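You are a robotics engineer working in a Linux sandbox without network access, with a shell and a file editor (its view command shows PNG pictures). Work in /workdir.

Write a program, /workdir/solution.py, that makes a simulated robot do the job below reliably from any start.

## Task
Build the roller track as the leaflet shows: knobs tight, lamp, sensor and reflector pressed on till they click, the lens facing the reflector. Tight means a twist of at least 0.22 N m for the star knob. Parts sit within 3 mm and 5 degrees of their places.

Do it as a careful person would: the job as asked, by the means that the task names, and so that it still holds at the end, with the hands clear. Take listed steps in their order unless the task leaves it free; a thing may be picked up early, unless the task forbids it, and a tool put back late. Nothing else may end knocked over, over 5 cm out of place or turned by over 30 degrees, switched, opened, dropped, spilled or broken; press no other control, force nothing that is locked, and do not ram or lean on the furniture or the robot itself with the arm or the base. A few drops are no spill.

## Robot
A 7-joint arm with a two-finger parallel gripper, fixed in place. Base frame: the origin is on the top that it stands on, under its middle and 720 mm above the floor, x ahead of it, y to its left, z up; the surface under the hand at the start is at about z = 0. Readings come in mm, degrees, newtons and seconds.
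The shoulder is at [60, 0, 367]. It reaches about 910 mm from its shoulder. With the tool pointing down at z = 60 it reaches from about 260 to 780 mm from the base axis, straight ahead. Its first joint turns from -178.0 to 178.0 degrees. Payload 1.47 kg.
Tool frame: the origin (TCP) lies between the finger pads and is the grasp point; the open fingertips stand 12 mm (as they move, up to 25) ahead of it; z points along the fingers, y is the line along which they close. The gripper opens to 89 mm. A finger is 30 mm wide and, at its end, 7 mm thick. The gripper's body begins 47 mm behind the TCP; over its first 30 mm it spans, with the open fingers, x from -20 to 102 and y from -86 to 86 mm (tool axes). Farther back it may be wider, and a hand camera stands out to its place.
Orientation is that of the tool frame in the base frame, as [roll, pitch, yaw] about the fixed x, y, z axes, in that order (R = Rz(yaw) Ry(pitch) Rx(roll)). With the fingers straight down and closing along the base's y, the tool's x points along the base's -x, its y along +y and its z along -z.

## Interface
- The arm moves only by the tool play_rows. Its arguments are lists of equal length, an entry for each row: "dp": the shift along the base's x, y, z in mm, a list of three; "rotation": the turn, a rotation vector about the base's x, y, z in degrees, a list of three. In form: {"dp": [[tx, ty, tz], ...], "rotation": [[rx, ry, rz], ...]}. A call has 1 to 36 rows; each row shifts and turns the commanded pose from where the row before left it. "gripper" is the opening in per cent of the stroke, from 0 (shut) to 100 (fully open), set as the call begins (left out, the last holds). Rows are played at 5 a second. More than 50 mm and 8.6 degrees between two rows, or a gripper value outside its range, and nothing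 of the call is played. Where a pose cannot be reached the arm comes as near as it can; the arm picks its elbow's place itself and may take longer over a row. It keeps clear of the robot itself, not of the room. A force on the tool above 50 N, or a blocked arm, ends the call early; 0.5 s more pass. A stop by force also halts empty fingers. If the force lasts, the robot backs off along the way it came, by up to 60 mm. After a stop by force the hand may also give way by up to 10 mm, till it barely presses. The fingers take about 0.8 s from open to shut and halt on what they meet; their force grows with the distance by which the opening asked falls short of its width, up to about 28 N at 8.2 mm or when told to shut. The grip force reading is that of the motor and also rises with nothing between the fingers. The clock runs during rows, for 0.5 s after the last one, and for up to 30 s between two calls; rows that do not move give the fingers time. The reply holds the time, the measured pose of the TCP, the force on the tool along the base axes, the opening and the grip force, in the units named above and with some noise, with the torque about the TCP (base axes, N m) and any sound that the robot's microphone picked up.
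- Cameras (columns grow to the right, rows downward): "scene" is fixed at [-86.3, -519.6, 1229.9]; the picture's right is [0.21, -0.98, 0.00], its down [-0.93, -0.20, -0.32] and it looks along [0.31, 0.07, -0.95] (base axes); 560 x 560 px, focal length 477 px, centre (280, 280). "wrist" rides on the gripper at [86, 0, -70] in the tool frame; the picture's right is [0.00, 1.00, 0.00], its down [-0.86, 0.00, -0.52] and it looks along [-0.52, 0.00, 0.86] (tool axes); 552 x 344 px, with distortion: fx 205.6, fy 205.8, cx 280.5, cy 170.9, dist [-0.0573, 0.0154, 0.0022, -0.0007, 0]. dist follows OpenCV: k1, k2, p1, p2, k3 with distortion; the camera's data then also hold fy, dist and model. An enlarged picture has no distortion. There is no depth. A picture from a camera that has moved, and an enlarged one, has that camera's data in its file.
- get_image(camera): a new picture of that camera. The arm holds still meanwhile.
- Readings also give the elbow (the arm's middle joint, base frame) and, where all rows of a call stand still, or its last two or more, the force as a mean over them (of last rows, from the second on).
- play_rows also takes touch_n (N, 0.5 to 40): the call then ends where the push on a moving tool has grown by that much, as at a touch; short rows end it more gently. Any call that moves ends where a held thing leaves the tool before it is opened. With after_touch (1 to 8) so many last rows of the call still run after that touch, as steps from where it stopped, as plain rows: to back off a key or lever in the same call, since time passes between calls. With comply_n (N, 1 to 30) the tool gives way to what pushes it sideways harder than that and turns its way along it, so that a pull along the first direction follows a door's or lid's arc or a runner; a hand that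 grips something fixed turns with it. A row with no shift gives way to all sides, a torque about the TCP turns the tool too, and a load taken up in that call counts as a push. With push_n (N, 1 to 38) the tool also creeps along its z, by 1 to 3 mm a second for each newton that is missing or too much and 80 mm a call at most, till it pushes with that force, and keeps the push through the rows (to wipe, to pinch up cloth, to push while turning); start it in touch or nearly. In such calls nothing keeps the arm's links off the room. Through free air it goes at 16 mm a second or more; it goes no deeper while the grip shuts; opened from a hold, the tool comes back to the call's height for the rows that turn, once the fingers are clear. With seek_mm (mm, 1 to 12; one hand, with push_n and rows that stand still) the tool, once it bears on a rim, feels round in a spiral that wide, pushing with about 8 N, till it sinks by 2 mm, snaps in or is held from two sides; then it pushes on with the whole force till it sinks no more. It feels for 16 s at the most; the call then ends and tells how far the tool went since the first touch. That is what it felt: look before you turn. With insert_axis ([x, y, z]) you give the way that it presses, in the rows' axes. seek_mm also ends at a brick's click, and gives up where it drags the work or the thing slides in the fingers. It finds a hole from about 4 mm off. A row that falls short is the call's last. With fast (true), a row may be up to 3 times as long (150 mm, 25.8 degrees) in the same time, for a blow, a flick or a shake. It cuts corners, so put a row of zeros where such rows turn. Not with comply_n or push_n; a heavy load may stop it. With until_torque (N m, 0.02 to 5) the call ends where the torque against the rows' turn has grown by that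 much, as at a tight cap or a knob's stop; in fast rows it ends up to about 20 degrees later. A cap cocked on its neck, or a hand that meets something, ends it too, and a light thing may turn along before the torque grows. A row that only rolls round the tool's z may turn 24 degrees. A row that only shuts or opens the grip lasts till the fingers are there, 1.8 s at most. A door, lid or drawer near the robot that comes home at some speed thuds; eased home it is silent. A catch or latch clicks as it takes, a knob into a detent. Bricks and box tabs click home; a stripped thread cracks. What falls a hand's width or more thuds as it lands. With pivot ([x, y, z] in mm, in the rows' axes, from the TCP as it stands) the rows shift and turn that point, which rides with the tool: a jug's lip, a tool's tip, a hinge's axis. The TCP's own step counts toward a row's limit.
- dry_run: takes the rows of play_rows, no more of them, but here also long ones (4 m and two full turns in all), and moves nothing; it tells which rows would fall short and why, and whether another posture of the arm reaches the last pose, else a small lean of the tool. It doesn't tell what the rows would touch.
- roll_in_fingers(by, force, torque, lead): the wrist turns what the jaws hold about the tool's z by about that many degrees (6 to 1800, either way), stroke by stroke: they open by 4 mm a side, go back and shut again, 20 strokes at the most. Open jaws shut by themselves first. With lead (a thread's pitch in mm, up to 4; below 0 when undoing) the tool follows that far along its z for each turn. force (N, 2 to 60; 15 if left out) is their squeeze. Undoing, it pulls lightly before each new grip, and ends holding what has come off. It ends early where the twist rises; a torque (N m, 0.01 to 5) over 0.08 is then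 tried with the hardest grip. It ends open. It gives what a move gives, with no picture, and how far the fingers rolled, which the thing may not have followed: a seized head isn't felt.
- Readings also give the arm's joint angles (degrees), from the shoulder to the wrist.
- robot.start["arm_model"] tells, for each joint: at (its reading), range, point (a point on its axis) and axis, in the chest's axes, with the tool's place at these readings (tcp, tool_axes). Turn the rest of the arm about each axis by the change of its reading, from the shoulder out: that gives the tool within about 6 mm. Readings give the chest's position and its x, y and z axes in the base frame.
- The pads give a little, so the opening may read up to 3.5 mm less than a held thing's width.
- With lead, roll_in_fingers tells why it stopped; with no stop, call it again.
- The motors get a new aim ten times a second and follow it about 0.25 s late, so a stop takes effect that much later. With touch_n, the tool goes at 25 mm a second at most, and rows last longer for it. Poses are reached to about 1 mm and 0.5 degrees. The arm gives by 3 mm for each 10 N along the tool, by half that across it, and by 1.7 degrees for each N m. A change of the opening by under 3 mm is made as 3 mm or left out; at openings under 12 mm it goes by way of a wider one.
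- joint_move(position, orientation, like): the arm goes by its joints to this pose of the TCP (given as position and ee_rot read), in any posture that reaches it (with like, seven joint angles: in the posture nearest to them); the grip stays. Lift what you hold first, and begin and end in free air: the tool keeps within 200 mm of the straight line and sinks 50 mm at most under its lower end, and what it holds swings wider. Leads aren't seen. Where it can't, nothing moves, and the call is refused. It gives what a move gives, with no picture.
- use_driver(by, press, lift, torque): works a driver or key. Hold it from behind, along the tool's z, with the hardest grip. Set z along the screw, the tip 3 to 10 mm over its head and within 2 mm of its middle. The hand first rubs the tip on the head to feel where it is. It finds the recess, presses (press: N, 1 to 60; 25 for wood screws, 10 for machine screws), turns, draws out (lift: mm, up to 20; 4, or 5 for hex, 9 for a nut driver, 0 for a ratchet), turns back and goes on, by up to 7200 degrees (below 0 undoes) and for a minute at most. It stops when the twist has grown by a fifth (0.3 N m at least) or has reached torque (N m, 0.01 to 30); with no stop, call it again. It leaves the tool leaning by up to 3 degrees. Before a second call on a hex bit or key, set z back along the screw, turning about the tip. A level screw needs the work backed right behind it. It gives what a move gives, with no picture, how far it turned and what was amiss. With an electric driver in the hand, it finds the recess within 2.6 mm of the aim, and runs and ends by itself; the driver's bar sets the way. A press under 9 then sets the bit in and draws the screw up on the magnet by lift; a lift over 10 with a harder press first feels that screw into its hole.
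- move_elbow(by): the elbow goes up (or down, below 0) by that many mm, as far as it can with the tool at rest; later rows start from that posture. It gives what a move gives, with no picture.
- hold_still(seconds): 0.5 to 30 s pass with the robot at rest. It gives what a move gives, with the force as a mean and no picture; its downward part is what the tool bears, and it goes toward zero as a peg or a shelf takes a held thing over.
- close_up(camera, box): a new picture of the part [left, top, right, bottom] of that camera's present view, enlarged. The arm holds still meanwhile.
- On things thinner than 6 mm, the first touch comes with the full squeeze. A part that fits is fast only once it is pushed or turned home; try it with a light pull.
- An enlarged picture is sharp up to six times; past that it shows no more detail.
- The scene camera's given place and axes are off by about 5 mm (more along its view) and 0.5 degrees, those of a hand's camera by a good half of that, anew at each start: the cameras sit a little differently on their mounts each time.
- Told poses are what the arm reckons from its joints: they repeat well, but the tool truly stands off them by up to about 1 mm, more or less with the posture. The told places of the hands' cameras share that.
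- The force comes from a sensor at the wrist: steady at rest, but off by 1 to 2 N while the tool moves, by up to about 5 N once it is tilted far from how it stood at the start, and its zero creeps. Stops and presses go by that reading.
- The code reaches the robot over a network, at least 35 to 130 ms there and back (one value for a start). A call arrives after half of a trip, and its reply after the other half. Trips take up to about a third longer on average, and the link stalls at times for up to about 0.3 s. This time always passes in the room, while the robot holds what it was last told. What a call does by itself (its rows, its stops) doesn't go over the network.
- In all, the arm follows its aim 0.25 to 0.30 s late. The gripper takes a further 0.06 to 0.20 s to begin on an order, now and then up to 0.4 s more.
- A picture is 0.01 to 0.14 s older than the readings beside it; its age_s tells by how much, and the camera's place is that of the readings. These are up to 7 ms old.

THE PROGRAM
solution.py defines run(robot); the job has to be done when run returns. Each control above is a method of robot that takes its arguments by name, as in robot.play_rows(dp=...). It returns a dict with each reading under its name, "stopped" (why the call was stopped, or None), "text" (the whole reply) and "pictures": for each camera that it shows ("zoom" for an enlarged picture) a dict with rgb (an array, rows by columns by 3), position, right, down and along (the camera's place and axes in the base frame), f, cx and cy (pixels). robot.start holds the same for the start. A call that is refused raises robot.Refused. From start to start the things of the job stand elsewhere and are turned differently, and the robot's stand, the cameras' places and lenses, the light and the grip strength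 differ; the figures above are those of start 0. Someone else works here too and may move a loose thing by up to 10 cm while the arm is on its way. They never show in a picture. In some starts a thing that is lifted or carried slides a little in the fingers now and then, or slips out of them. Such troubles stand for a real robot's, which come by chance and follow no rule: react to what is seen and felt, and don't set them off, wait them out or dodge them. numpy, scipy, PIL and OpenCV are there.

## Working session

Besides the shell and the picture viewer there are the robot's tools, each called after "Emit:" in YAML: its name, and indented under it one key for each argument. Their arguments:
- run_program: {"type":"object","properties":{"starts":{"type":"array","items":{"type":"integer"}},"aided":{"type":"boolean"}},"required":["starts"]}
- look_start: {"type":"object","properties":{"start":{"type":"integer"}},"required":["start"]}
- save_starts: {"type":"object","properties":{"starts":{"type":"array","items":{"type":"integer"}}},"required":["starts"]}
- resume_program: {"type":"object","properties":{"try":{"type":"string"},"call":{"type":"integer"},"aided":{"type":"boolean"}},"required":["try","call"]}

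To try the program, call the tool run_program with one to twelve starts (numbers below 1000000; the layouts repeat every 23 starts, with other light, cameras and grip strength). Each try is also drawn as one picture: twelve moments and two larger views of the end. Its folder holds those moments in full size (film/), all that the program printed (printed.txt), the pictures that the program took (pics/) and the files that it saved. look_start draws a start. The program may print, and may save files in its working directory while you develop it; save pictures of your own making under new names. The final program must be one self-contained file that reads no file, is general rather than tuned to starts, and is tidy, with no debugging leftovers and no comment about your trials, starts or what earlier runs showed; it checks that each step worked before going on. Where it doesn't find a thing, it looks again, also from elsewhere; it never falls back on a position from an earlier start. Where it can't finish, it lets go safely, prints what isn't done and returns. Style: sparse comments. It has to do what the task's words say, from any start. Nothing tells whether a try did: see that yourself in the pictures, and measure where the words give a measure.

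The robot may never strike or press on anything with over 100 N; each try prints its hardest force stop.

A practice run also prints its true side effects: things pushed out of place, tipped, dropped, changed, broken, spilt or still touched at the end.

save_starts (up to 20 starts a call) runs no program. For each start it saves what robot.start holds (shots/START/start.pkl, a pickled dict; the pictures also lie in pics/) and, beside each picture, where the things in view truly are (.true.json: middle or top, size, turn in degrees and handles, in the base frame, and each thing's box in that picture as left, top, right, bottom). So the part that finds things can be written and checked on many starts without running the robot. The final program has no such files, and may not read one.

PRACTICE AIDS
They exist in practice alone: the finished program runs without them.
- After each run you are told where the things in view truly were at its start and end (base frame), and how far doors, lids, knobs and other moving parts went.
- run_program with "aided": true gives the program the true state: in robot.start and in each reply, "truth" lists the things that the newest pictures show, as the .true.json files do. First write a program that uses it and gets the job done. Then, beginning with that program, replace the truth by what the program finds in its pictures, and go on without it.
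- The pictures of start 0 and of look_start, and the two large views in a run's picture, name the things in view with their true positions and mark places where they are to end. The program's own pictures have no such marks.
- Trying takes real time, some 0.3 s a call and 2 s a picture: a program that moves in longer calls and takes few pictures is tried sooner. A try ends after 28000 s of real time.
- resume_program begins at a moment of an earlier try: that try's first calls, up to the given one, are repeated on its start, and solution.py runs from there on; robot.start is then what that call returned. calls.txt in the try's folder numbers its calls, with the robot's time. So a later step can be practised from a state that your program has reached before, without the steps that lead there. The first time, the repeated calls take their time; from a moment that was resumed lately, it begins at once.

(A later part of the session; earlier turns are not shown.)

View /workdir/tmp/a.png

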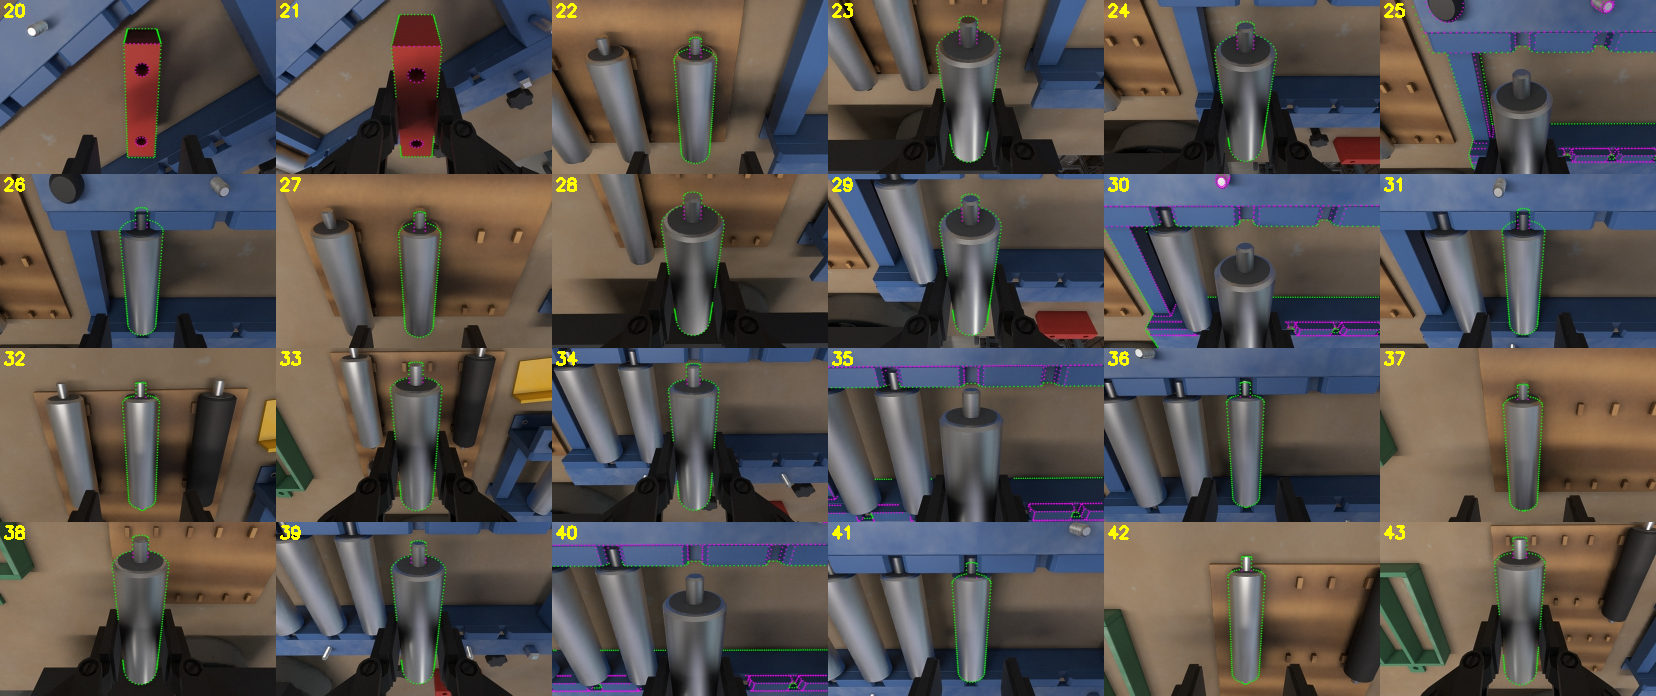

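```bash
cd /workdir && ls && wc -l src/*.py && cat build.py exp2.py src/a_geo.py src/b_shapes.py
```

```text
base.py
build.py
dev.py
exp1.py
exp2.py
fs.py
k.py
m1.py
m2.py
m3.py
mont.py
pics
runs
sh.py
shots
solution.py
src
start0
t1.py
t2.py
t3.py
t4.py
t5.py
t6.py
t7.py
tmp
tri.py
truth.py
  185 src/a_geo.py
  131 src/b_shapes.py
  232 src/c_view.py
  229 src/d_find.py
  165 src/e_arm.py
  269 src/f_plan.py
  194 src/g_job.py
   49 src/z_dbg.py
 1454 total
import sys,glob
files=[f for f in sorted(glob.glob('/workdir/src/*.py'))]+sys.argv[1:]
open('/workdir/solution.py','w').write('\n\n'.join(open(f).read() for f in files))
RESUME = None
LAST = 8
def experiment_knob(job, T): pass
def experiment_press(job, T): pass
def run(robot):
    import traceback
    try:
        if RESUME: job, first = restore(robot, RESUME)
        else:
            job, first = Job(Counted(robot)), 0
            job.survey()
            for t in job.world.things:
                if job.inside(t) and t.kind != 'steel roller':
                    job.pick(t); job.park()
        for k in range(first, LAST):
            checkpoint(job, k); log('STEP', k, STEPS[k][0])
            job.install(*STEPS[k])
        checkpoint(job, LAST)
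    except Exception:
        log(traceback.format_exc()); print(traceback.format_exc()[-600:])
    dump()
"""Builds the roller track: finds the parts with the hand camera and fits them in the leaflet's order."""
import functools
import itertools

import cv2
import numpy as np
from scipy.spatial import ConvexHull
from scipy.spatial.transform import Rotation

X, Y, Z = np.eye(3)


# ---------------------------------------------------------------- geometry (mm, degrees)

def turn(axis, degrees):
    x, y, z = axis
    c, s = np.cos(np.radians(degrees)), np.sin(np.radians(degrees))
    k = 1 - c
    return np.array([[c + x * x * k, x * y * k - z * s, x * z * k + y * s],
                     [y * x * k + z * s, c + y * y * k, y * z * k - x * s],
                     [z * x * k - y * s, z * y * k + x * s, c + z * z * k]])


def pose(p=(0, 0, 0), R=None):
    T = np.eye(4)
    T[:3, 3] = p
    if R is not None:
        T[:3, :3] = R
    return T


def flat(x, y, z=0.0, yaw=0.0):
    return pose((x, y, z), turn(Z, yaw))


def twist(v):
    return pose(v[:3], Rotation.from_rotvec(v[3:], degrees=True).as_matrix())


def rotvec(R):
    return Rotation.from_matrix(R[:3, :3]).as_rotvec(degrees=True)


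def untwist(T):
    return np.r_[T[:3, 3], rotvec(T)]


def inv(T):
    return pose(-T[:3, :3].T @ T[:3, 3], T[:3, :3].T)


def put(T, points):
    return np.asarray(points, float) @ T[:3, :3].T + T[:3, 3]


def shifted(T, by):
    return pose(T[:3, 3] + by, T[:3, :3])


def norm(v):
    return np.linalg.norm(v, axis=-1)


def unit(v):
    v = np.asarray(v, float)
    return v / (norm(v)[..., None] + 1e-12)


def wrap(degrees, period=360):
    return (degrees + period / 2) % period - period / 2


def heading(v):
    return np.degrees(np.arctan2(v[1], v[0]))


def angle(a, b):
    return np.degrees(np.arccos(np.clip(unit(a) @ unit(b), -1, 1)))


def passes(body, eye, rays):
    """Which rays pass through the sphere round a body."""
    to_centre = body.centre - eye
    return (to_centre @ to_centre - body.radius ** 2) * np.einsum("ij,ij->i", rays, rays) < (rays @ to_centre) ** 2


class Solid:
    """A convex piece of a thing, with its colour's name."""

    def __init__(self, points, tone=None, creases=True):
        hull = ConvexHull(points)
        self.tone = tone
        self.vertices = hull.points[hull.vertices]
        self.planes, face = np.unique(np.round(hull.equations, 6), axis=0, return_inverse=True)
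        self.low, self.high = self.vertices.min(0), self.vertices.max(0)
        self.centre = (self.low + self.high) / 2
        self.radius = norm(self.vertices - self.centre).max()
        rows = [(*np.delete(hull.simplices[i], k), face[i], face[j])
                for i, near in enumerate(hull.neighbors) for k, j in enumerate(near)
                if j > i and face[i] != face[j]]
        a, b, left, right = np.array(rows).T
        self.ends = np.stack([hull.points[a], hull.points[b]], 1)
        self.sides = np.stack([self.planes[left], self.planes[right]], 1)
        self.sharp = (np.sum(self.sides[:, 0, :3] * self.sides[:, 1, :3], 1) < 0.85) & creases

    def entry(self, eye, rays):
        """The multiple of each ray at which it enters the solid; infinite where it misses."""
        result = np.full(len(rays), np.inf)
        near = passes(self, eye, rays)
        if near.any():
            slope = rays[near] @ self.planes[:, :3].T
            t = -(self.planes[:, :3] @ eye + self.planes[:, 3]) / np.where(slope == 0, 1e-12, slope)
            first = np.where(slope < 0, t, -np.inf).max(1)
            last = np.where(slope >= 0, t, np.inf).min(1)
            result[near] = np.where((first < last) & (last > 0), first, np.inf)
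        return result


def corners(x, y, z):
    return np.array(list(itertools.product(x, y, z)), float)


def box(x, y, z, tone=None, bevel=0.0):
    if not bevel:
        return Solid(corners(x, y, z), tone)
    full = np.array([x, y, z], float)
    inset = full + [bevel, -bevel]
    return Solid(np.vstack([corners(*np.where(np.arange(3)[:, None] == k, full, inset)) for k in range(3)]),
                 tone, creases=False)


def lathe(profile, tone=None, at=(0, 0, 0), axis=2, sides=24, creases=True):
    t = np.arange(sides) * 2 * np.pi / sides
    points = np.vstack([np.c_[r * np.cos(t), r * np.sin(t), np.full(sides, h)] for r, h in profile])
    return Solid(np.roll(points, axis + 1, 1) + at, tone, creases)


class Shape:
    """Solids, and rims of holes as (centre, radius) in faces that look up."""

    def __init__(self, solids, holes=(), contour_only=False):
        self.solids, self.holes, self.contour_only = solids, holes, contour_only
        self.vertices = np.vstack([s.vertices for s in solids])
        self.centre = (self.vertices.min(0) + self.vertices.max(0)) / 2
        self.radius = norm(self.vertices - self.centre).max()

    def entry(self, eye, rays):
        result = np.full(len(rays), np.inf)
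        near = passes(self, eye, rays)
        if near.any():
            result[near] = np.min([s.entry(eye, rays[near]) for s in self.solids], 0)
        return result

    def gap(self, points, limit):
        """About how far each point is outside the shape, up to a limit."""
        result = np.full(len(points), float(limit))
        for s in self.solids if norm(points - self.centre).min() < self.radius + limit else []:
            near = np.all((points > s.low - limit) & (points < s.high + limit), 1)
            if near.any():
                result[near] = np.minimum(result[near], (points[near] @ s.planes[:, :3].T + s.planes[:, 3]).max(1))
        return result

    def outline(self, eye, spacing):
        """Points on the edges seen from eye: place, direction, outward side, length, tone, and whether on the contour."""
        rows = []
        for s in self.solids:
            front = s.sides[..., :3] @ eye + s.sides[..., 3] > 0
            keep = (front[:, 0] != front[:, 1]) | (front.all(1) & s.sharp)
            rows.append((s.ends[keep], s.sides[keep, :, :3].sum(1), ~front[keep].all(1), np.full(keep.sum(), s.tone, object)))
        for centre, radius in self.holes:
            t = np.arange(13) * np.pi / 6
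            ring = centre + radius * 1.035 * np.c_[np.cos(t), np.sin(t), 0 * t]
            rows.append((np.stack([ring[:-1], ring[1:]], 1), np.tile(Z, (12, 1)), np.zeros(12, bool), np.full(12, None)))
        ends, out, rim, tone = (np.concatenate(c) for c in zip(*rows))
        span = ends[:, 1] - ends[:, 0]
        count = np.maximum(1, np.round(norm(span) / spacing)).astype(int)
        k = np.repeat(np.arange(len(ends)), count)
        share = (np.arange(len(k)) - np.repeat(np.cumsum(count) - count, count) + 0.5) / count[k]
        points = ends[k, 0] + span[k] * share[:, None]
        side = unit(np.cross(span[k], points - eye))
        side *= np.where(np.sum(side * out[k], 1) < 0, -1, 1)[:, None]
        rays = points + 0.15 * np.where(rim[k, None], side, unit(out[k])) - eye
        hit = self.entry(eye, rays)
        seen = np.isinf(hit) if self.contour_only else hit > 1 - 0.6 / norm(rays)
        return tuple(a[seen] for a in (points, unit(span[k]), side, norm(span[k]) / count[k], tone[k], np.isinf(hit)))
# ---------------------------------------------------------------- the things and the hand

TOP = 51.0
SLOTS = 52.0 * (np.arange(6) - 2.5)
STUDS = [(u, v) for v in (86, -86) for u in (-90, 90)]
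PEG_U, PIN_U, SOCKET_U, SIDE_V = 168.0, 200.0, -170.0, 86.0


def post(radius, low, high, at=(0, 0, 0), axis=2):
    return lathe([(radius * 1.03, low), (radius * 1.03, high)], at=at, axis=axis, sides=12)


def frame_shapes():
    """The frame as seen and as bumped into: x runs toward the end stop, y toward the lamp's side."""
    seen = [box((186, 214), (-58, 58), (TOP - 28, TOP), "blue"), box((-187, -167), (-58, 58), (13, 33), "blue")]
    bulk = list(seen)
    for s in (1, -1):
        wall, flange = sorted((s * 58, s * 70.3)), sorted((s * 70.3, s * 104))
        seen += [box((-190, 214), flange, (TOP - 4, TOP), "blue"), box((-190, 214), wall, (1, TOP - 10), "blue")]
        for a, b in zip([-190, *(SLOTS + 4.7)], [*(SLOTS - 4.7), 214]):
            ridge = (a + 3 * (a > -190), b - 3 * (b < 214))
            seen.append(Solid(np.vstack([corners((a, b), wall, (TOP - 10, TOP - 4)), corners(ridge, wall, [TOP])]), "blue"))
        peg = np.vstack([corners((-5, 5), (-5, 5), (0, 12)), corners((-3.3, 3.3), (-3.3, 3.3), [15])])
        seen += [Solid(peg + [PEG_U, s * SIDE_V, TOP]),
                 lathe([(4, 0), (4, 22), (2.2, 26)], at=(PIN_U, s * 32, TOP), sides=16)]
        bulk += [box((-190, 214), wall, (0, TOP)), box((-190, 214), flange, (TOP - 4, TOP)),
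                 box((-190, 214), sorted((s * 70, s * 97)), (0, 4)),
                 post(7, 0, 15, (PEG_U, s * SIDE_V, TOP)), post(4, 0, 26, (PIN_U, s * 32, TOP))]
    seen += [lathe([(3, 0), (3, 14.5), (2, 16)], at=(u, v, TOP), sides=16) for u, v in STUDS]
    seen.append(lathe([(8, 0), (8, 9), (6, 12)], at=(SOCKET_U, SIDE_V, TOP), creases=False))
    bulk += [post(3, 0, 16, (u, v, TOP)) for u, v in STUDS] + [post(8, 0, 12, (SOCKET_U, SIDE_V, TOP))]
    return Shape(seen), Shape(bulk)


def roller_shape(tone):
    return Shape([lathe([(13, -55), (15, -53), (15, 53), (13, 55)], tone, axis=0, sides=32, creases=False),
                  lathe([(3.9, -67), (3.9, 67)], "steel", axis=0, sides=16, creases=False)])


def knob_shape():
    solids = [lathe([(8, 0), (8, 22)], "black", creases=False)]
    for lobe in range(6):
        t = np.radians(np.linspace(-30, 30, 7) + 60 * lobe)
        r = 15 + 2 * np.cos(6 * t)
        rings = [np.c_[np.r_[0, (r - b) * np.cos(t)], np.r_[0, (r - b) * np.sin(t)], np.full(8, h)]
                 for b, h in ((0.7, 22), (0, 23), (0, 33.5), (1.2, 35))]
        solids.append(Solid(np.vstack(rings), "black", creases=False))
    return Shape(solids, contour_only=True)


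def lamp_shape():
    t = np.radians(np.linspace(0, 84, 7))
    dome = [(15, 16), *zip(15 * np.cos(t), 36 + 15 * np.sin(t))]
    return Shape([lathe([(16, 0), (16, 16)], "black", creases=False), lathe(dome, "orange", creases=False)])


FRAME, FRAME_BULK = frame_shapes()
OPENING = Shape([box((-170, 190), (-60, 60), (0, TOP))])
ROLLER_BULK = Shape([post(15, -55, 55, axis=0), post(4, -67, 67, axis=0)])
SHAPES = {
    "steel roller": roller_shape("steel"),
    "brake roller": roller_shape("black"),
    "guide rail": Shape([box((-145, 145), (-18, 22), (0, 3), "yellow"), box((-145, 145), (-22, -18), (0, 22), "yellow")],
                        [(np.array([u, 6, 3]), 4) for u in (-90, 90)]),
    "star knob": knob_shape(),
    "end stop": Shape([box((-50, 50), (-12, 12), (0, 45), "red")], [(np.array([u, 0, 45]), 4.7) for u in (-32, 32)]),
    "reflector": Shape([box((-11, 11), (-11, 11), (0, 17), "white"), box((-11, 11), (-11, 11), (17, 21.5), "white", 1),
                        box((-15, 15), (-4, 4), (22, 54), "white", 1), box((-12, 12), (3, 4.8), (26, 51), "red")]),
    "light sensor": Shape([box((-11, 11), (-11, 11), (0, 17), "green"), box((-11, 11), (-11, 11), (17, 50), "green", 1.2),
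                           lathe([(8, 11), (8, 19), (7, 20)], "black", (0, 0, 38), 1, creases=False),
                           lathe([(4, -11), (4, -16)], "steel", (0, 0, 29), 1, 16, creases=False)]),
    "signal lamp": lamp_shape(),
}
BULKS = {
    "steel roller": ROLLER_BULK,
    "brake roller": ROLLER_BULK,
    "guide rail": SHAPES["guide rail"],
    "star knob": Shape([post(8, 0, 22), post(16.5, 22, 35)]),
    "end stop": SHAPES["end stop"],
    "reflector": Shape([box((-11, 11), (-11, 11), (0, 21.5)), box((-15, 15), (-4, 4.8), (21.5, 54))]),
    "light sensor": Shape([box((-11, 11), (-11, 11), (0, 50)), box((-8, 8), (-16, 21), (25, 46))]),
    "signal lamp": Shape([post(16, 0, 16), post(15, 16, 51)]),
}

LEAFLET = Shape([Solid([(x, y, z) for x in (-210, 210) for y, z in ((0, 0), (135, 265), (138, 264), (4, 0))], "white")])
LEAFLET_BULK = Shape([Solid([(x, y, z) for x in (-215, 215) for y, z in ((-4, 0), (131, 268), (140, 268), (197, 0))])])
TRAY = Shape([box((-134, 134), (-95, 95), (0, 6), "wood")])
TRAY_BULK = Shape(TRAY.solids + [box((x - 5, x + 5), (y - 19, y + 19), (6, 13))
                                 for x in (-120, -36, 36, 120) for y in (-62, 0, 62)])
STAND = Shape([box((-140, 140), (-128, 224), (68, 100)), post(118, 0, 68, (0, 40, 0)), post(62, 100, 440, (60, 0, 0)),
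               post(40, 100, 1200, (-105, 165, 0))])
STROKE = 89.0


def tip_depth(width):
    """How far the fingertips stand ahead of the TCP at an opening."""
    return np.sqrt(55 ** 2 - (width / 2 - 9) ** 2) - 30


def finger_solids(width, grow=0.0):
    h, tip, solids = width / 2, tip_depth(width), []
    for s in (1, -1):
        for half, outline in ((15, [(0, 0), (7, 0), (7, -17), (0, -17)]),
                              (15, [(0, -17), (11, -17), (11, -39), (0, -39)]),
                              (17, [(0, -39), (15, -39), (29, -57), (32, -70), (0, -70)]),
                              (8, [(20, -57), (30, -57), (42, -74), (42, -88), (20, -100)])):
            solids.append(Solid([(x, s * (h + y + (grow if y else -grow)), tip + z + grow * (z > -50))
                                 for x in (-half - grow, half + grow) for y, z in outline]))
    return solids


PALM = Solid(np.vstack([corners((-23, 23), (-51, 51), [-47]), corners((-37, 37), (-50, 50), (-110, -150))]))
HAND_SOLIDS = [PALM, box((-58, -30), (-19, 19), (-122, -68)), box((70, 108), (-18, 18), (-100, -57)),
               Solid(np.vstack([corners([30], (-8, 8), (-122, -102)), corners([80], (-8, 8), (-98, -78))])),
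               post(45, -250, -150)]


@functools.lru_cache(maxsize=None)
def finger_shape(width):
    return Shape(finger_solids(width, 1.2) + [PALM])


def skin(solids, spacing):
    """Points on the solids' corners and edges, and across their larger faces."""
    points = []
    for s in solids:
        pairs = [(a, b) for a, b in itertools.combinations(s.vertices, 2)
                 if np.abs(s.planes[:, :3] @ (a + b) / 2 + s.planes[:, 3]).min() < 1e-3]
        points += [np.linspace(a, b, int(norm(b - a) / spacing) + 2) for a, b in pairs]
    points = np.vstack(points)
    return points[np.unique(np.round(points / (0.6 * spacing)), axis=0, return_index=True)[1]]
```

```bash
cd /workdir && cat src/c_view.py src/d_find.py
```

```text
# ---------------------------------------------------------------- pictures and pose fitting

def ramp(x, zero, one):
    return np.clip((x - zero) / (one - zero), 0, 1)


def grey(rg, bg):
    return ramp(bg - rg, 0.08, 0.16) * ramp(bg - rg, 0.52, 0.42) * ramp(np.abs(bg + rg), 0.22, 0.14)


# How well a colour suits each name, from its brightness and its red and blue against green, all relative to the table.
TONES = {
    "blue": lambda lum, rg, bg: ramp(bg, 0.22, 0.30) * ramp(rg, -0.16, -0.23),
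    "yellow": lambda lum, rg, bg: ramp(bg, -0.26, -0.37) * ramp(rg, 0.28, 0.20) * ramp(rg, -0.12, -0.04),
    "orange": lambda lum, rg, bg: ramp(bg, -0.2, -0.33) * ramp(rg, 0.22, 0.32),
    "red": lambda lum, rg, bg: ramp(rg, 0.25, 0.42) * ramp(bg, -0.26, -0.14),
    "green": lambda lum, rg, bg: ramp(rg + bg, -0.22, -0.38) * ramp(rg, -0.14, -0.26),
    "black": lambda lum, rg, bg: np.maximum(grey(rg, bg) * ramp(lum, -0.05, -0.25),
                                            ramp(lum, -1.0, -1.3) * ramp(np.abs(rg) + np.abs(bg), 0.5, 0.35)),
    "steel": lambda lum, rg, bg: grey(rg, bg) * ramp(lum, -0.5, -0.2),
    "white": lambda lum, rg, bg: grey(rg, bg) * ramp(lum, -0.6, -0.3),
    "wood": lambda lum, rg, bg: ramp(bg - rg, -0.11, -0.19) * ramp(bg - rg, -0.55, -0.45) * ramp(np.abs(bg + rg), 0.24, 0.17),
    "table": lambda lum, rg, bg: ramp(np.abs(bg - rg + 0.02), 0.15, 0.10) * ramp(np.abs(bg + rg), 0.14, 0.09),
}


def lookup(image, pixels):
    p = np.clip(pixels, -1, 9999).astype("f4").reshape(len(pixels), -1, 2)
    values = cv2.remap(image, p[..., 0], p[..., 1], cv2.INTER_LINEAR, borderMode=cv2.BORDER_REPLICATE)
    return values.reshape(pixels.shape[:-1] + image.shape[2:])


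class View:
    """An undistorted picture with its camera; mount is the correction to the camera's told place."""

    def __init__(self, picture, mount=None, tool=None, width=None):
        self.rgb = picture["rgb"]
        self.f = picture["f"]
        self.middle = np.array([picture["cx"], picture["cy"]]) - 0.5
        self.size = np.array(self.rgb.shape[1::-1])
        u, _, vt = np.linalg.svd(np.array([picture[k] for k in ("right", "down", "along")], float).T)
        self.told = pose(picture["position"], u @ vt)
        self.mount = np.eye(4) if mount is None else mount
        self.tool, self.width = tool, width
        self.table = np.zeros(3)
        self.colour = None

    @property
    def T(self):
        return self.told @ self.mount

    @property
    def eye(self):
        return self.T[:3, 3]

    def project(self, points):
        c = put(inv(self.T), points)
        return self.middle + self.f * c[..., :2] / np.maximum(c[..., 2:], 1e-3)

    def rays(self, pixels):
        xy = (np.asarray(pixels, float) - self.middle) / self.f
        return np.concatenate([xy, np.ones_like(xy[..., :1])], -1) @ self.T[:3, :3].T

    def on_level(self, pixels, z):
        rays = self.rays(pixels)
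        return self.eye + rays * ((z - self.eye[2]) / np.minimum(rays[..., 2:], -1e-3))

    def inside(self, pixels, margin=0):
        return np.all((pixels >= margin) & (pixels <= self.size - 1 - margin), -1)

    def shows(self, points, margin=0):
        return self.inside(self.project(points), margin) & (put(inv(self.T), points)[..., 2] > 25)

    def depth(self, rays, blockers):
        """The multiple of each ray at which it meets the hand or one of the blockers."""
        result = np.full(len(rays), np.inf)
        hand = [] if self.tool is None else [(finger_shape(self.width), self.tool)]
        for shape, T in [*blockers, *hand]:
            result = np.minimum(result, shape.entry(put(inv(T), self.eye), rays @ T[:3, :3]))
        return result

    def hidden(self, points, blockers):
        rays = points - self.eye
        return self.depth(rays, blockers) < 1 - 1.5 / norm(rays)

    def clear_of(self, blockers):
        """A coarse picture that is 1 where neither the hand nor a blocker shows."""
        grid = np.dstack(np.meshgrid(*[np.arange(0, n + 5, 6) for n in self.size]))
        free = np.isinf(self.depth(self.rays(grid.reshape(-1, 2)), blockers)).reshape(grid.shape[:2])
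        return cv2.erode(free.astype("f4"), np.ones((2, 2)))

    def tone(self, names, pixels):
        colour = np.moveaxis(self.sample(pixels) - self.table.astype("f4"), -1, 0)
        return np.max([TONES[name](*colour) for name in names.split()], 0)

    def sample(self, pixels):
        """Brightness and two colour differences, all as logarithms."""
        if self.colour is None:
            r, g, b = np.moveaxis(np.log(cv2.GaussianBlur(self.rgb.astype("f4"), (0, 0), 0.8) + 10), 2, 0)
            self.colour = np.dstack([(r + g + b) / 3, r - g, b - g])
        return lookup(self.colour, pixels)


class Edges:
    """For points on a shape's edges: the edges that a picture shows near them, as offsets along the normal."""

    def __init__(self, view, shape, T, reach, blockers=(), spacing=7, pick=None):
        self.view = view
        eye = put(inv(T), view.eye)
        depth = max(norm(eye - shape.centre), 60)
        points, along, side, length, tone, contour = shape.outline(eye, spacing * depth / view.f)
        world = put(T, points)
        keep = view.shows(world, 3)
        if pick is not None:
            keep &= pick(points, tone, contour)
        keep[keep] = ~view.hidden(world[keep], blockers)
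        self.count = int(keep.sum())
        if self.count < 6:
            self.count = 0
            return
        self.points, self.tone, self.contour, world = points[keep], tone[keep], contour[keep], world[keep]
        self.start = view.project(world)
        tangent = view.project(world + 0.1 * along[keep] @ T[:3, :3].T) - self.start
        self.weight = np.minimum(norm(tangent) * 10 * length[keep] / spacing, 1.5)
        tangent = unit(tangent)
        self.normal = tangent[:, ::-1] * [1, -1]
        outward = view.project(world + 0.1 * side[keep] @ T[:3, :3].T) - self.start
        self.normal *= np.where(np.sum(self.normal * outward, 1) < 0, -1, 1)[:, None]
        self.scale = view.f / put(inv(view.T), world)[:, 2]
        half = int(np.clip(reach * np.median(self.scale), 4, 70)) + 3
        steps = np.arange(-half, half + 1.0)
        line = self.start[:, None] + steps[:, None] * self.normal[:, None]
        profile = np.mean([view.sample(line + k * tangent[:, None]) for k in (-2, 0, 2)], 0)
        change = norm((profile[:, 2:] - profile[:, :-2]) * [1, 1.5, 1.5])
        before, here, after = change[:, :-2], change[:, 1:-1], change[:, 2:]
        strength = here ** 2 / (here ** 2 + 0.07 ** 2) * ((here >= before) & (here > after))
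        strength *= view.inside(line[:, 2:-2], 1) * self.likeness(profile)
        offset = steps[2:-2] + 0.5 * (before - after) / np.minimum(before - 2 * here + after, -1e-6)
        best = np.argsort(-strength, 1)[:, :6]
        self.strength = np.take_along_axis(strength, best, 1)
        self.offset = np.where(self.strength > 0, np.take_along_axis(offset, best, 1), 0)

    def likeness(self, profile):
        """On the contour, favours steps from the thing's own colour to another."""
        result = np.full((self.count, profile.shape[1] - 4), 0.6)
        for tone in set(self.tone[self.contour]) & set(TONES):
            rows = self.contour & (self.tone == tone)
            own = np.pad(TONES[tone](*np.moveaxis(profile[rows] - self.view.table, -1, 0)), ((0, 0), (1, 1)), "edge")
            if tone == "steel":  # its rim mirrors the surroundings
                span = int(5 * np.median(self.scale)) + 1
                own = cv2.dilate(own, np.ones((1, span)), anchor=(span - 1, 0))
                result[rows] = 0.1 + 1.9 * own[:, :-6] * (1 - 0.9 * TONES[tone](*np.moveaxis(profile[rows, 4:] - self.view.table, -1, 0)))
                continue
            result[rows] = 0.1 + 0.9 * own[:, :-6] * (1 - 0.75 * own[:, 6:])
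        return result

    def moved(self, T):
        return np.sum((self.view.project(put(T, self.points)) - self.start) * self.normal, 1)

    def pull(self, T, blur):
        """How far each point is from its likeliest edge (px), and how sure that is."""
        gap = self.offset - self.moved(T)[:, None]
        sigma = np.maximum(blur * self.scale, 0.9)
        odds = self.strength * np.exp(-0.5 * (gap / sigma[:, None]) ** 2)
        total = odds.sum(1)
        return (odds * gap).sum(1) / (total + 1e-9), total / (total + 0.15) * self.weight, sigma

    def support(self, T, within=0.5):
        gap = np.abs(self.offset - self.moved(T)[:, None])
        near = (gap < np.maximum(within * self.scale, 1.2)[:, None]) & (self.strength > 0.12)
        return np.sum(near.any(1) * self.weight), self.weight.sum()


def refine(edges_of, pose_of, x, spread, reach, rounds=3):
    """Fits the parameters x, each held to zero by its spread; pose_of(x) gives the pose and sets any camera correction."""
    x, spread = np.array(x, float), np.array(spread, float)
    free = np.flatnonzero(spread > 0)
    blurs = np.geomspace(reach / 2, 0.25, rounds * 4).reshape(rounds, 4)
    sets, H = [], np.diag(1 / spread[free] ** 2)
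    for row in blurs:
        sets = [e for e in edges_of(pose_of(x), max(2.5 * row[0], 1.5)) if e.count]
        if not sets:
            break
        for blur in row:
            T = pose_of(x)
            gap, sure, sigma = (np.concatenate(c) for c in zip(*[e.pull(T, blur) for e in sets]))
            base = np.concatenate([e.moved(T) for e in sets])
            J = np.empty((len(base), len(free)))
            for column, k in enumerate(free):
                T = pose_of(x + 0.01 * (np.arange(len(x)) == k))
                J[:, column] = (np.concatenate([e.moved(T) for e in sets]) - base) / 0.01
            weighted = J.T * (sure / sigma ** 2)
            H = weighted @ J + np.diag(1 / spread[free] ** 2)
            x[free] += np.linalg.solve(H, weighted @ gap - x[free] / spread[free] ** 2)
    T = pose_of(x)
    found, total = np.sum([e.support(T) for e in sets] + [(0, 1e-6)], 0)
    return x, found / total, total


def fit(views, shape, T, spread, reach, blockers=(), about=None, rounds=3):
    """Refines a pose. The spreads are along and about the axes of the pose 'about' (default: level, at the shape's middle)."""
    about = pose(put(T, shape.centre)) if about is None else about
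    rest = inv(about) @ T

    def pose_of(x):
        return about @ twist(x) @ rest

    def edges_of(now, within):
        return [Edges(v, shape, now, within, blockers) for v in views]

    x, quality, amount = refine(edges_of, pose_of, np.zeros(6), spread, reach, rounds)
    return pose_of(x), quality, amount


def agreement(views, shape, T, blockers=()):
    """How far the shape's visible pieces have their own colours in the pictures; small pieces count too."""
    grid = np.dstack(np.meshgrid(*[np.linspace(0, 1, 36)] * 2)).reshape(-1, 2)
    tones = np.array([s.tone for s in shape.solids], object)
    sums = {tone: np.array([0, 1e-6]) for tone in tones if tone}
    for view in views:
        pixels = view.project(put(T, shape.vertices))
        low, high = np.clip(pixels.min(0), 0, view.size - 1), np.clip(pixels.max(0), 0, view.size - 1)
        pixels = low + grid * (high - low)
        rays = view.rays(pixels)
        depths = np.array([s.entry(put(inv(T), view.eye), rays @ T[:3, :3]) for s in shape.solids])
        seen = depths.min(0) < view.depth(rays, blockers)
        for tone in sums:
            own = seen & (tones[depths.argmin(0)] == tone)
            if own.any():
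                sums[tone] += np.array([view.tone(tone, pixels[own]).sum(), own.sum()]) * np.prod(high - low)
    hits, area = np.transpose(list(sums.values()))
    return np.average(hits / area, weights=area ** 0.35)
# ---------------------------------------------------------------- finding things

class Chart:
    """A grid over the table, onto which pictures are laid as if all they show lay at one height."""

    def __init__(self, views, centre, half, cell, masks=()):
        self.views, self.cell = views, cell
        self.origin = np.array(centre[:2]) - half
        ticks = np.arange(0, 2 * half + cell / 2, cell)
        self.xy = np.dstack(np.meshgrid(ticks, ticks)) + self.origin
        self.clear = [view.clear_of(masks) for view in views]

    def at(self, grid, points):
        return lookup(grid.astype("f4"), (points[..., :2] - self.origin) / self.cell)

    def covered(self, bodies, heights, margin):
        """The cells within a margin of the bodies at any of the heights."""
        result = np.zeros(self.xy.shape[:2], bool)
        for bulk, T in bodies:
            near = norm(self.xy - put(T, bulk.centre)[:2]) < bulk.radius + margin
            for z in heights if near.any() else []:
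                result[near] |= bulk.gap(put(inv(T), np.c_[self.xy[near], np.full(near.sum(), z)]), margin + 1) < margin
        return result

    def layers(self, z):
        """For each view: the cells that it shows at a height, and their pixels."""
        points = np.dstack([self.xy, np.full(self.xy.shape[:2], z)])
        for view, clear in zip(self.views, self.clear):
            rows, columns = (np.flatnonzero(view.shows(points[::8, ::8], -40).any(k)) for k in (1, 0))
            if len(rows):
                part = np.s_[max(8 * rows[0] - 8, 0):8 * rows[-1] + 9, max(8 * columns[0] - 8, 0):8 * columns[-1] + 9]
                pixels = view.project(points[part])
                steep = ramp(norm(points[part] - view.eye), 2.2 * (view.eye[2] - z), 1.4 * (view.eye[2] - z))
                yield view, part, pixels, view.inside(pixels) * lookup(clear, pixels / 6) * steep

    def level(self, tones, z):
        """How much of the tones each cell shows, and by how many views. The blue frame hides what is behind it."""
        amount, seen = np.zeros((2, *self.xy.shape[:2]), "f4")
        for view, part, pixels, weight in self.layers(z):
            if tones != "blue":
                weight = weight * (1 - 0.9 * view.tone("blue", pixels))
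            amount[part] += weight * view.tone(tones, pixels)
            seen[part] += weight
        return amount / (seen + 0.02), seen

    def peaks(self, tones, z, inner, outer, yaws, count, allowed=True):
        """Level poses at which the inner rectangles show the tones and the outer ones don't, best first."""
        share, seen = self.level(tones, z)
        known = np.minimum(seen, 1)
        reach = int(norm(np.abs(np.reshape(inner + outer, (-1, 2, 2))).max(2)).max() / self.cell) + 1
        offsets = np.dstack(np.meshgrid(*[np.arange(-reach, reach + 1) * self.cell] * 2))
        best, best_yaw = np.zeros((2, *share.shape))
        for yaw in yaws:
            x, y = np.moveaxis(offsets @ turn(Z, yaw)[:2, :2], 2, 0)
            means = []
            for rectangles, doubt in ((inner, 0), (outer, 0.5)):
                kernel = np.any([(x >= a) & (x <= b) & (y >= c) & (y <= d) for a, b, c, d in rectangles], 0).astype("f4")
                total, weight = (cv2.filter2D(m, -1, kernel / kernel.sum(), borderType=cv2.BORDER_CONSTANT)
                                 for m in (share * known, known))
                means.append((total + doubt * 0.3 * (1 - weight)) / (weight + 0.3 * (1 - weight)))
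            better = (means[0] - means[1] > best) & allowed
            best[better], best_yaw[better] = (means[0] - means[1])[better], yaw
        found = []
        while len(found) < count and best.max() > 0.25:
            k = np.unravel_index(best.argmax(), best.shape)
            found.append((best[k], flat(*self.xy[k], 0, best_yaw[k])))
            local = (self.xy - self.xy[k]) @ turn(Z, best_yaw[k])[:2, :2]
            best[np.all(np.abs(local) < np.abs(inner).max(0)[1::2] * 1.5 + 6, 2)] = 0
        return found


def blob(length, width, gap=8, band=12):
    """A rectangle and a band round it."""
    a, b = length / 2, width / 2
    c, d = a + gap, b + gap
    return [(-a, a, -b, b)], [(-c, c, d, d + band), (-c, c, -d - band, -d), (c, c + band, -d, d), (-c - band, -c, -d, d)]


class Kind:
    """How a kind of part is found: its tones at a height, its size from above, and the turns to try on a find."""

    def __init__(self, count, tones, height, size, turns, rest=0):
        self.count, self.tones, self.height, self.size, self.turns, self.rest = count, tones, height, size, turns, rest


KINDS = {
    "guide rail": Kind(2, "yellow", 6, (284, 40), (0, 180)),
    "end stop": Kind(1, "red", 25, (96, 22), (0,)),
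    "steel roller": Kind(5, "steel", 19, (108, 24), (0,), 18),
    "brake roller": Kind(1, "black", 19, (106, 26), (0,), 18),
    "signal lamp": Kind(1, "orange", 32, (24, 24), (0,)),
    "light sensor": Kind(1, "green", 28, (20, 20), range(0, 360, 45)),
    "reflector": Kind(1, "white red", 22, (20, 20), range(0, 360, 45)),
    "star knob": Kind(4, "black", 28, (26, 26), (0, 30)),
}


class Thing:
    def __init__(self, kind, T, score=1.0):
        self.kind, self.T, self.score = kind, T, score
        self.shape, self.bulk = SHAPES[kind], BULKS[kind]
        self.fitted = False

    @property
    def centre(self):
        return put(self.T, self.shape.centre)


def nearest_views(views, shape, T, blockers, count=4):
    """The views that show the most of a shape."""
    points = put(T, shape.centre + 0.7 * (shape.vertices[::max(1, len(shape.vertices) // 24)] - shape.centre))
    worth = []
    for view in views:
        shown = points[view.shows(points, 8)]
        share = (~view.hidden(shown, blockers)).sum() / len(points) if len(shown) else 0
        worth.append(share ** 2 * view.f / norm(view.eye - points.mean(0)) * (share > 0.25))
    return [views[k] for k in np.argsort(worth)[::-1][:count] if worth[k] > 0]


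def match(views, kind, guesses, blockers, reach=12):
    """The best fit of a part from the guessed poses."""
    shape = SHAPES[kind]
    views = nearest_views(views, shape, guesses[0], blockers)
    best = Thing(kind, guesses[0], 0.0)
    for T in guesses if views else []:
        spread = [reach, reach, 4, 0, 10, 15] if "roller" in kind else [reach, reach, 0, 0, 0, 25 * (kind != "signal lamp")]
        about = flat(*put(T, shape.centre), heading(T[:3, 0]))
        T, quality, _ = fit(views, shape, T, spread, reach, blockers, about)
        score = quality * np.sqrt(agreement(views, shape, T, blockers))
        if score > best.score:
            best = Thing(kind, T, score)
    return best


def find_parts(chart, ground, kind, count, blockers):
    """Up to count parts of a kind, clear of the blockers."""
    spec, found = KINDS[kind], []
    yaws = range(0, 180, 4 if spec.size[0] > 200 else 9) if spec.size[0] > spec.size[1] else [0]
    allowed = ground.holds(chart.xy) & ~chart.covered(blockers, [spec.height], 8)
    for contrast, T in chart.peaks(spec.tones, spec.height, *blob(*spec.size), yaws, count + 5, allowed):
        if sum(t.score > 0.75 * contrast for t in found) >= count:
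            break
        thing = match(chart.views, kind, [T @ flat(0, 0, spec.rest, yaw) for yaw in spec.turns], blockers)
        log(f"   cand {kind} {np.round(thing.centre)} {heading(thing.T[:3, 0]):.0f} contrast {contrast:.2f} score {thing.score:.2f}")
        thing.score = np.sqrt(thing.score * contrast)
        if thing.score > 0.5 and all(norm(thing.centre - t.centre) > 20 for t in found):
            found.append(thing)
    return sorted(found, key=lambda t: -t.score)[:count]


class Ground:
    """Where the table is, and what stands on it that the job has no name for."""

    def __init__(self, views, frame):
        self.chart = Chart(views, frame[:3, 3], 850, 5, [(STAND, np.eye(4))])
        self.bare = self.chart.level("table", 0)[0] > 0.5
        wide = cv2.morphologyEx(self.bare.astype("u1"), cv2.MORPH_OPEN, np.ones((5, 5)))
        _, labels, stats, _ = cv2.connectedComponentsWithStats(wide | self.chart.covered([(FRAME_BULK, frame)], [TOP], 30))
        cells = np.argwhere(labels == 1 + stats[1:, 4].argmax())[:, ::-1]
        self.top = cv2.fillConvexPoly(np.zeros_like(wide), cv2.convexHull(cells), 1)
        self.clutter = np.zeros(wide.shape, "f4")

    def holds(self, points):
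        return self.chart.at(cv2.erode(self.top, np.ones((5, 5))), points) > 0.5

    def explain(self, bodies):
        """Whatever else hides the table is taken to be the taller, the wider it is."""
        unknown = ~self.bare & ~self.chart.covered(bodies, [2, 15, 30, TOP - 2], 14)
        unknown = cv2.morphologyEx(unknown.astype("u1"), cv2.MORPH_OPEN, np.ones((2, 2)))
        self.clutter = unknown * (30 + 2 * self.chart.cell * cv2.distanceTransform(unknown, cv2.DIST_L2, 3))


def table_colour(views, centre):
    """The prevailing colour round a place."""
    points = np.c_[np.dstack(np.meshgrid(*[np.arange(-280, 281, 12)] * 2)).reshape(-1, 2) + centre[:2], np.zeros(47 * 47)]
    colours = np.vstack([v.sample(v.project(points[v.shows(points)])) for v in views if v.shows(points).any()])
    colours = colours[colours[:, 1] > colours[:, 2] + 0.06]
    colour = np.median(colours, 0)
    for within in (0.1, 0.06, 0.06):
        colour = np.median(colours[norm(colours[:, 1:] - colour[1:]) < within], 0)
    return colour


def find_frame(views, centre):
    """The frame's pose, or None. Also corrects the hand camera's place, which all the views share."""
    chart = Chart(views, centre, 550, 5)
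    inner = [(-200, 200, 62, 100), (-200, 200, -100, -62)]
    outer = [(-150, 150, -25, 25), (-200, 200, 125, 150), (-200, 200, -150, -125), (220, 245, -100, 100), (-245, -220, -100, 100)]
    for _, T in chart.peaks("blue", TOP - 4, inner, outer, range(0, 180, 3), 1):
        views = nearest_views(views, FRAME, T, [], 10)
        T = calibrate(views, T @ pose((-12, 0, 0)), 26, lambda points, tone, contour: contour & (np.abs(points[:, 0]) < 160))[0]
        guesses = [T @ pose((12, 0, 0)) @ flat(0, 0, 0, yaw) @ pose((-12, 0, 0)) for yaw in (0, 180)]
        T = max((fit(views, FRAME, G, [10, 10, 0, 0, 0, 3], 14) for G in guesses), key=lambda r: r[1])[0]
        T, quality = calibrate(views, calibrate(views, T, 10)[0], 3)
        if quality > 0.5:
            return T
    return None


def calibrate(views, frame, reach, pick=None):
    def pose_of(x):
        views[0].mount[:] = twist(x[3:])
        return frame @ flat(x[0], x[1], 0, x[2])

    def edges_of(now, within):
        return [Edges(v, FRAME, now, within, spacing=10, pick=pick) for v in views]

    x, quality, _ = refine(edges_of, pose_of, np.r_[0, 0, 0, untwist(views[0].mount)], [9, 9, 2, 2, 2, 3, 0.3, 0.3, 0.3], reach)
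    log("   calibrate", np.round(x, 2), round(quality, 2))
    return pose_of(x), quality


def find_fixtures(ground, frame):
    """Standing leaflets and the roller tray, as (bulk, pose)."""
    chart, found = ground.chart, []
    inner = [(-208, 208, 2, 26), (-208, -180, 0, 90), (180, 208, 0, 90)]
    outer = [(-210, 210, -36, -6), (220, 260, -10, 60), (-260, -220, -10, 60)]
    inland = cv2.erode(ground.top, np.ones((15, 15))) > 0
    for contrast, T in chart.peaks("white", 0, inner, outer, range(0, 360, 5), 2, inland):
        T, quality, _ = fit(nearest_views(chart.views, LEAFLET, T, [], 6), LEAFLET, T, [12, 12, 0, 0, 0, 4], 20, about=T)
        log("   leaflet", np.round(T[:2, 3]), round(heading(T[:3, 0])), round(contrast, 2), round(quality, 2))
        if contrast > 0.55:
            found.append((LEAFLET_BULK, T))
    for contrast, T in chart.peaks("wood", 6, *blob(262, 184), range(0, 180, 5), 1, inland):
        T, quality, _ = fit(nearest_views(chart.views, TRAY, T, []), TRAY, T, [10, 10, 0, 0, 0, 4], 14, [(FRAME_BULK, frame)])
        log("   tray", np.round(T[:2, 3]), round(heading(T[:3, 0])), round(contrast, 2), round(quality, 2))
        if quality > 0.35:
            found.append((TRAY_BULK, T))
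    return found
```

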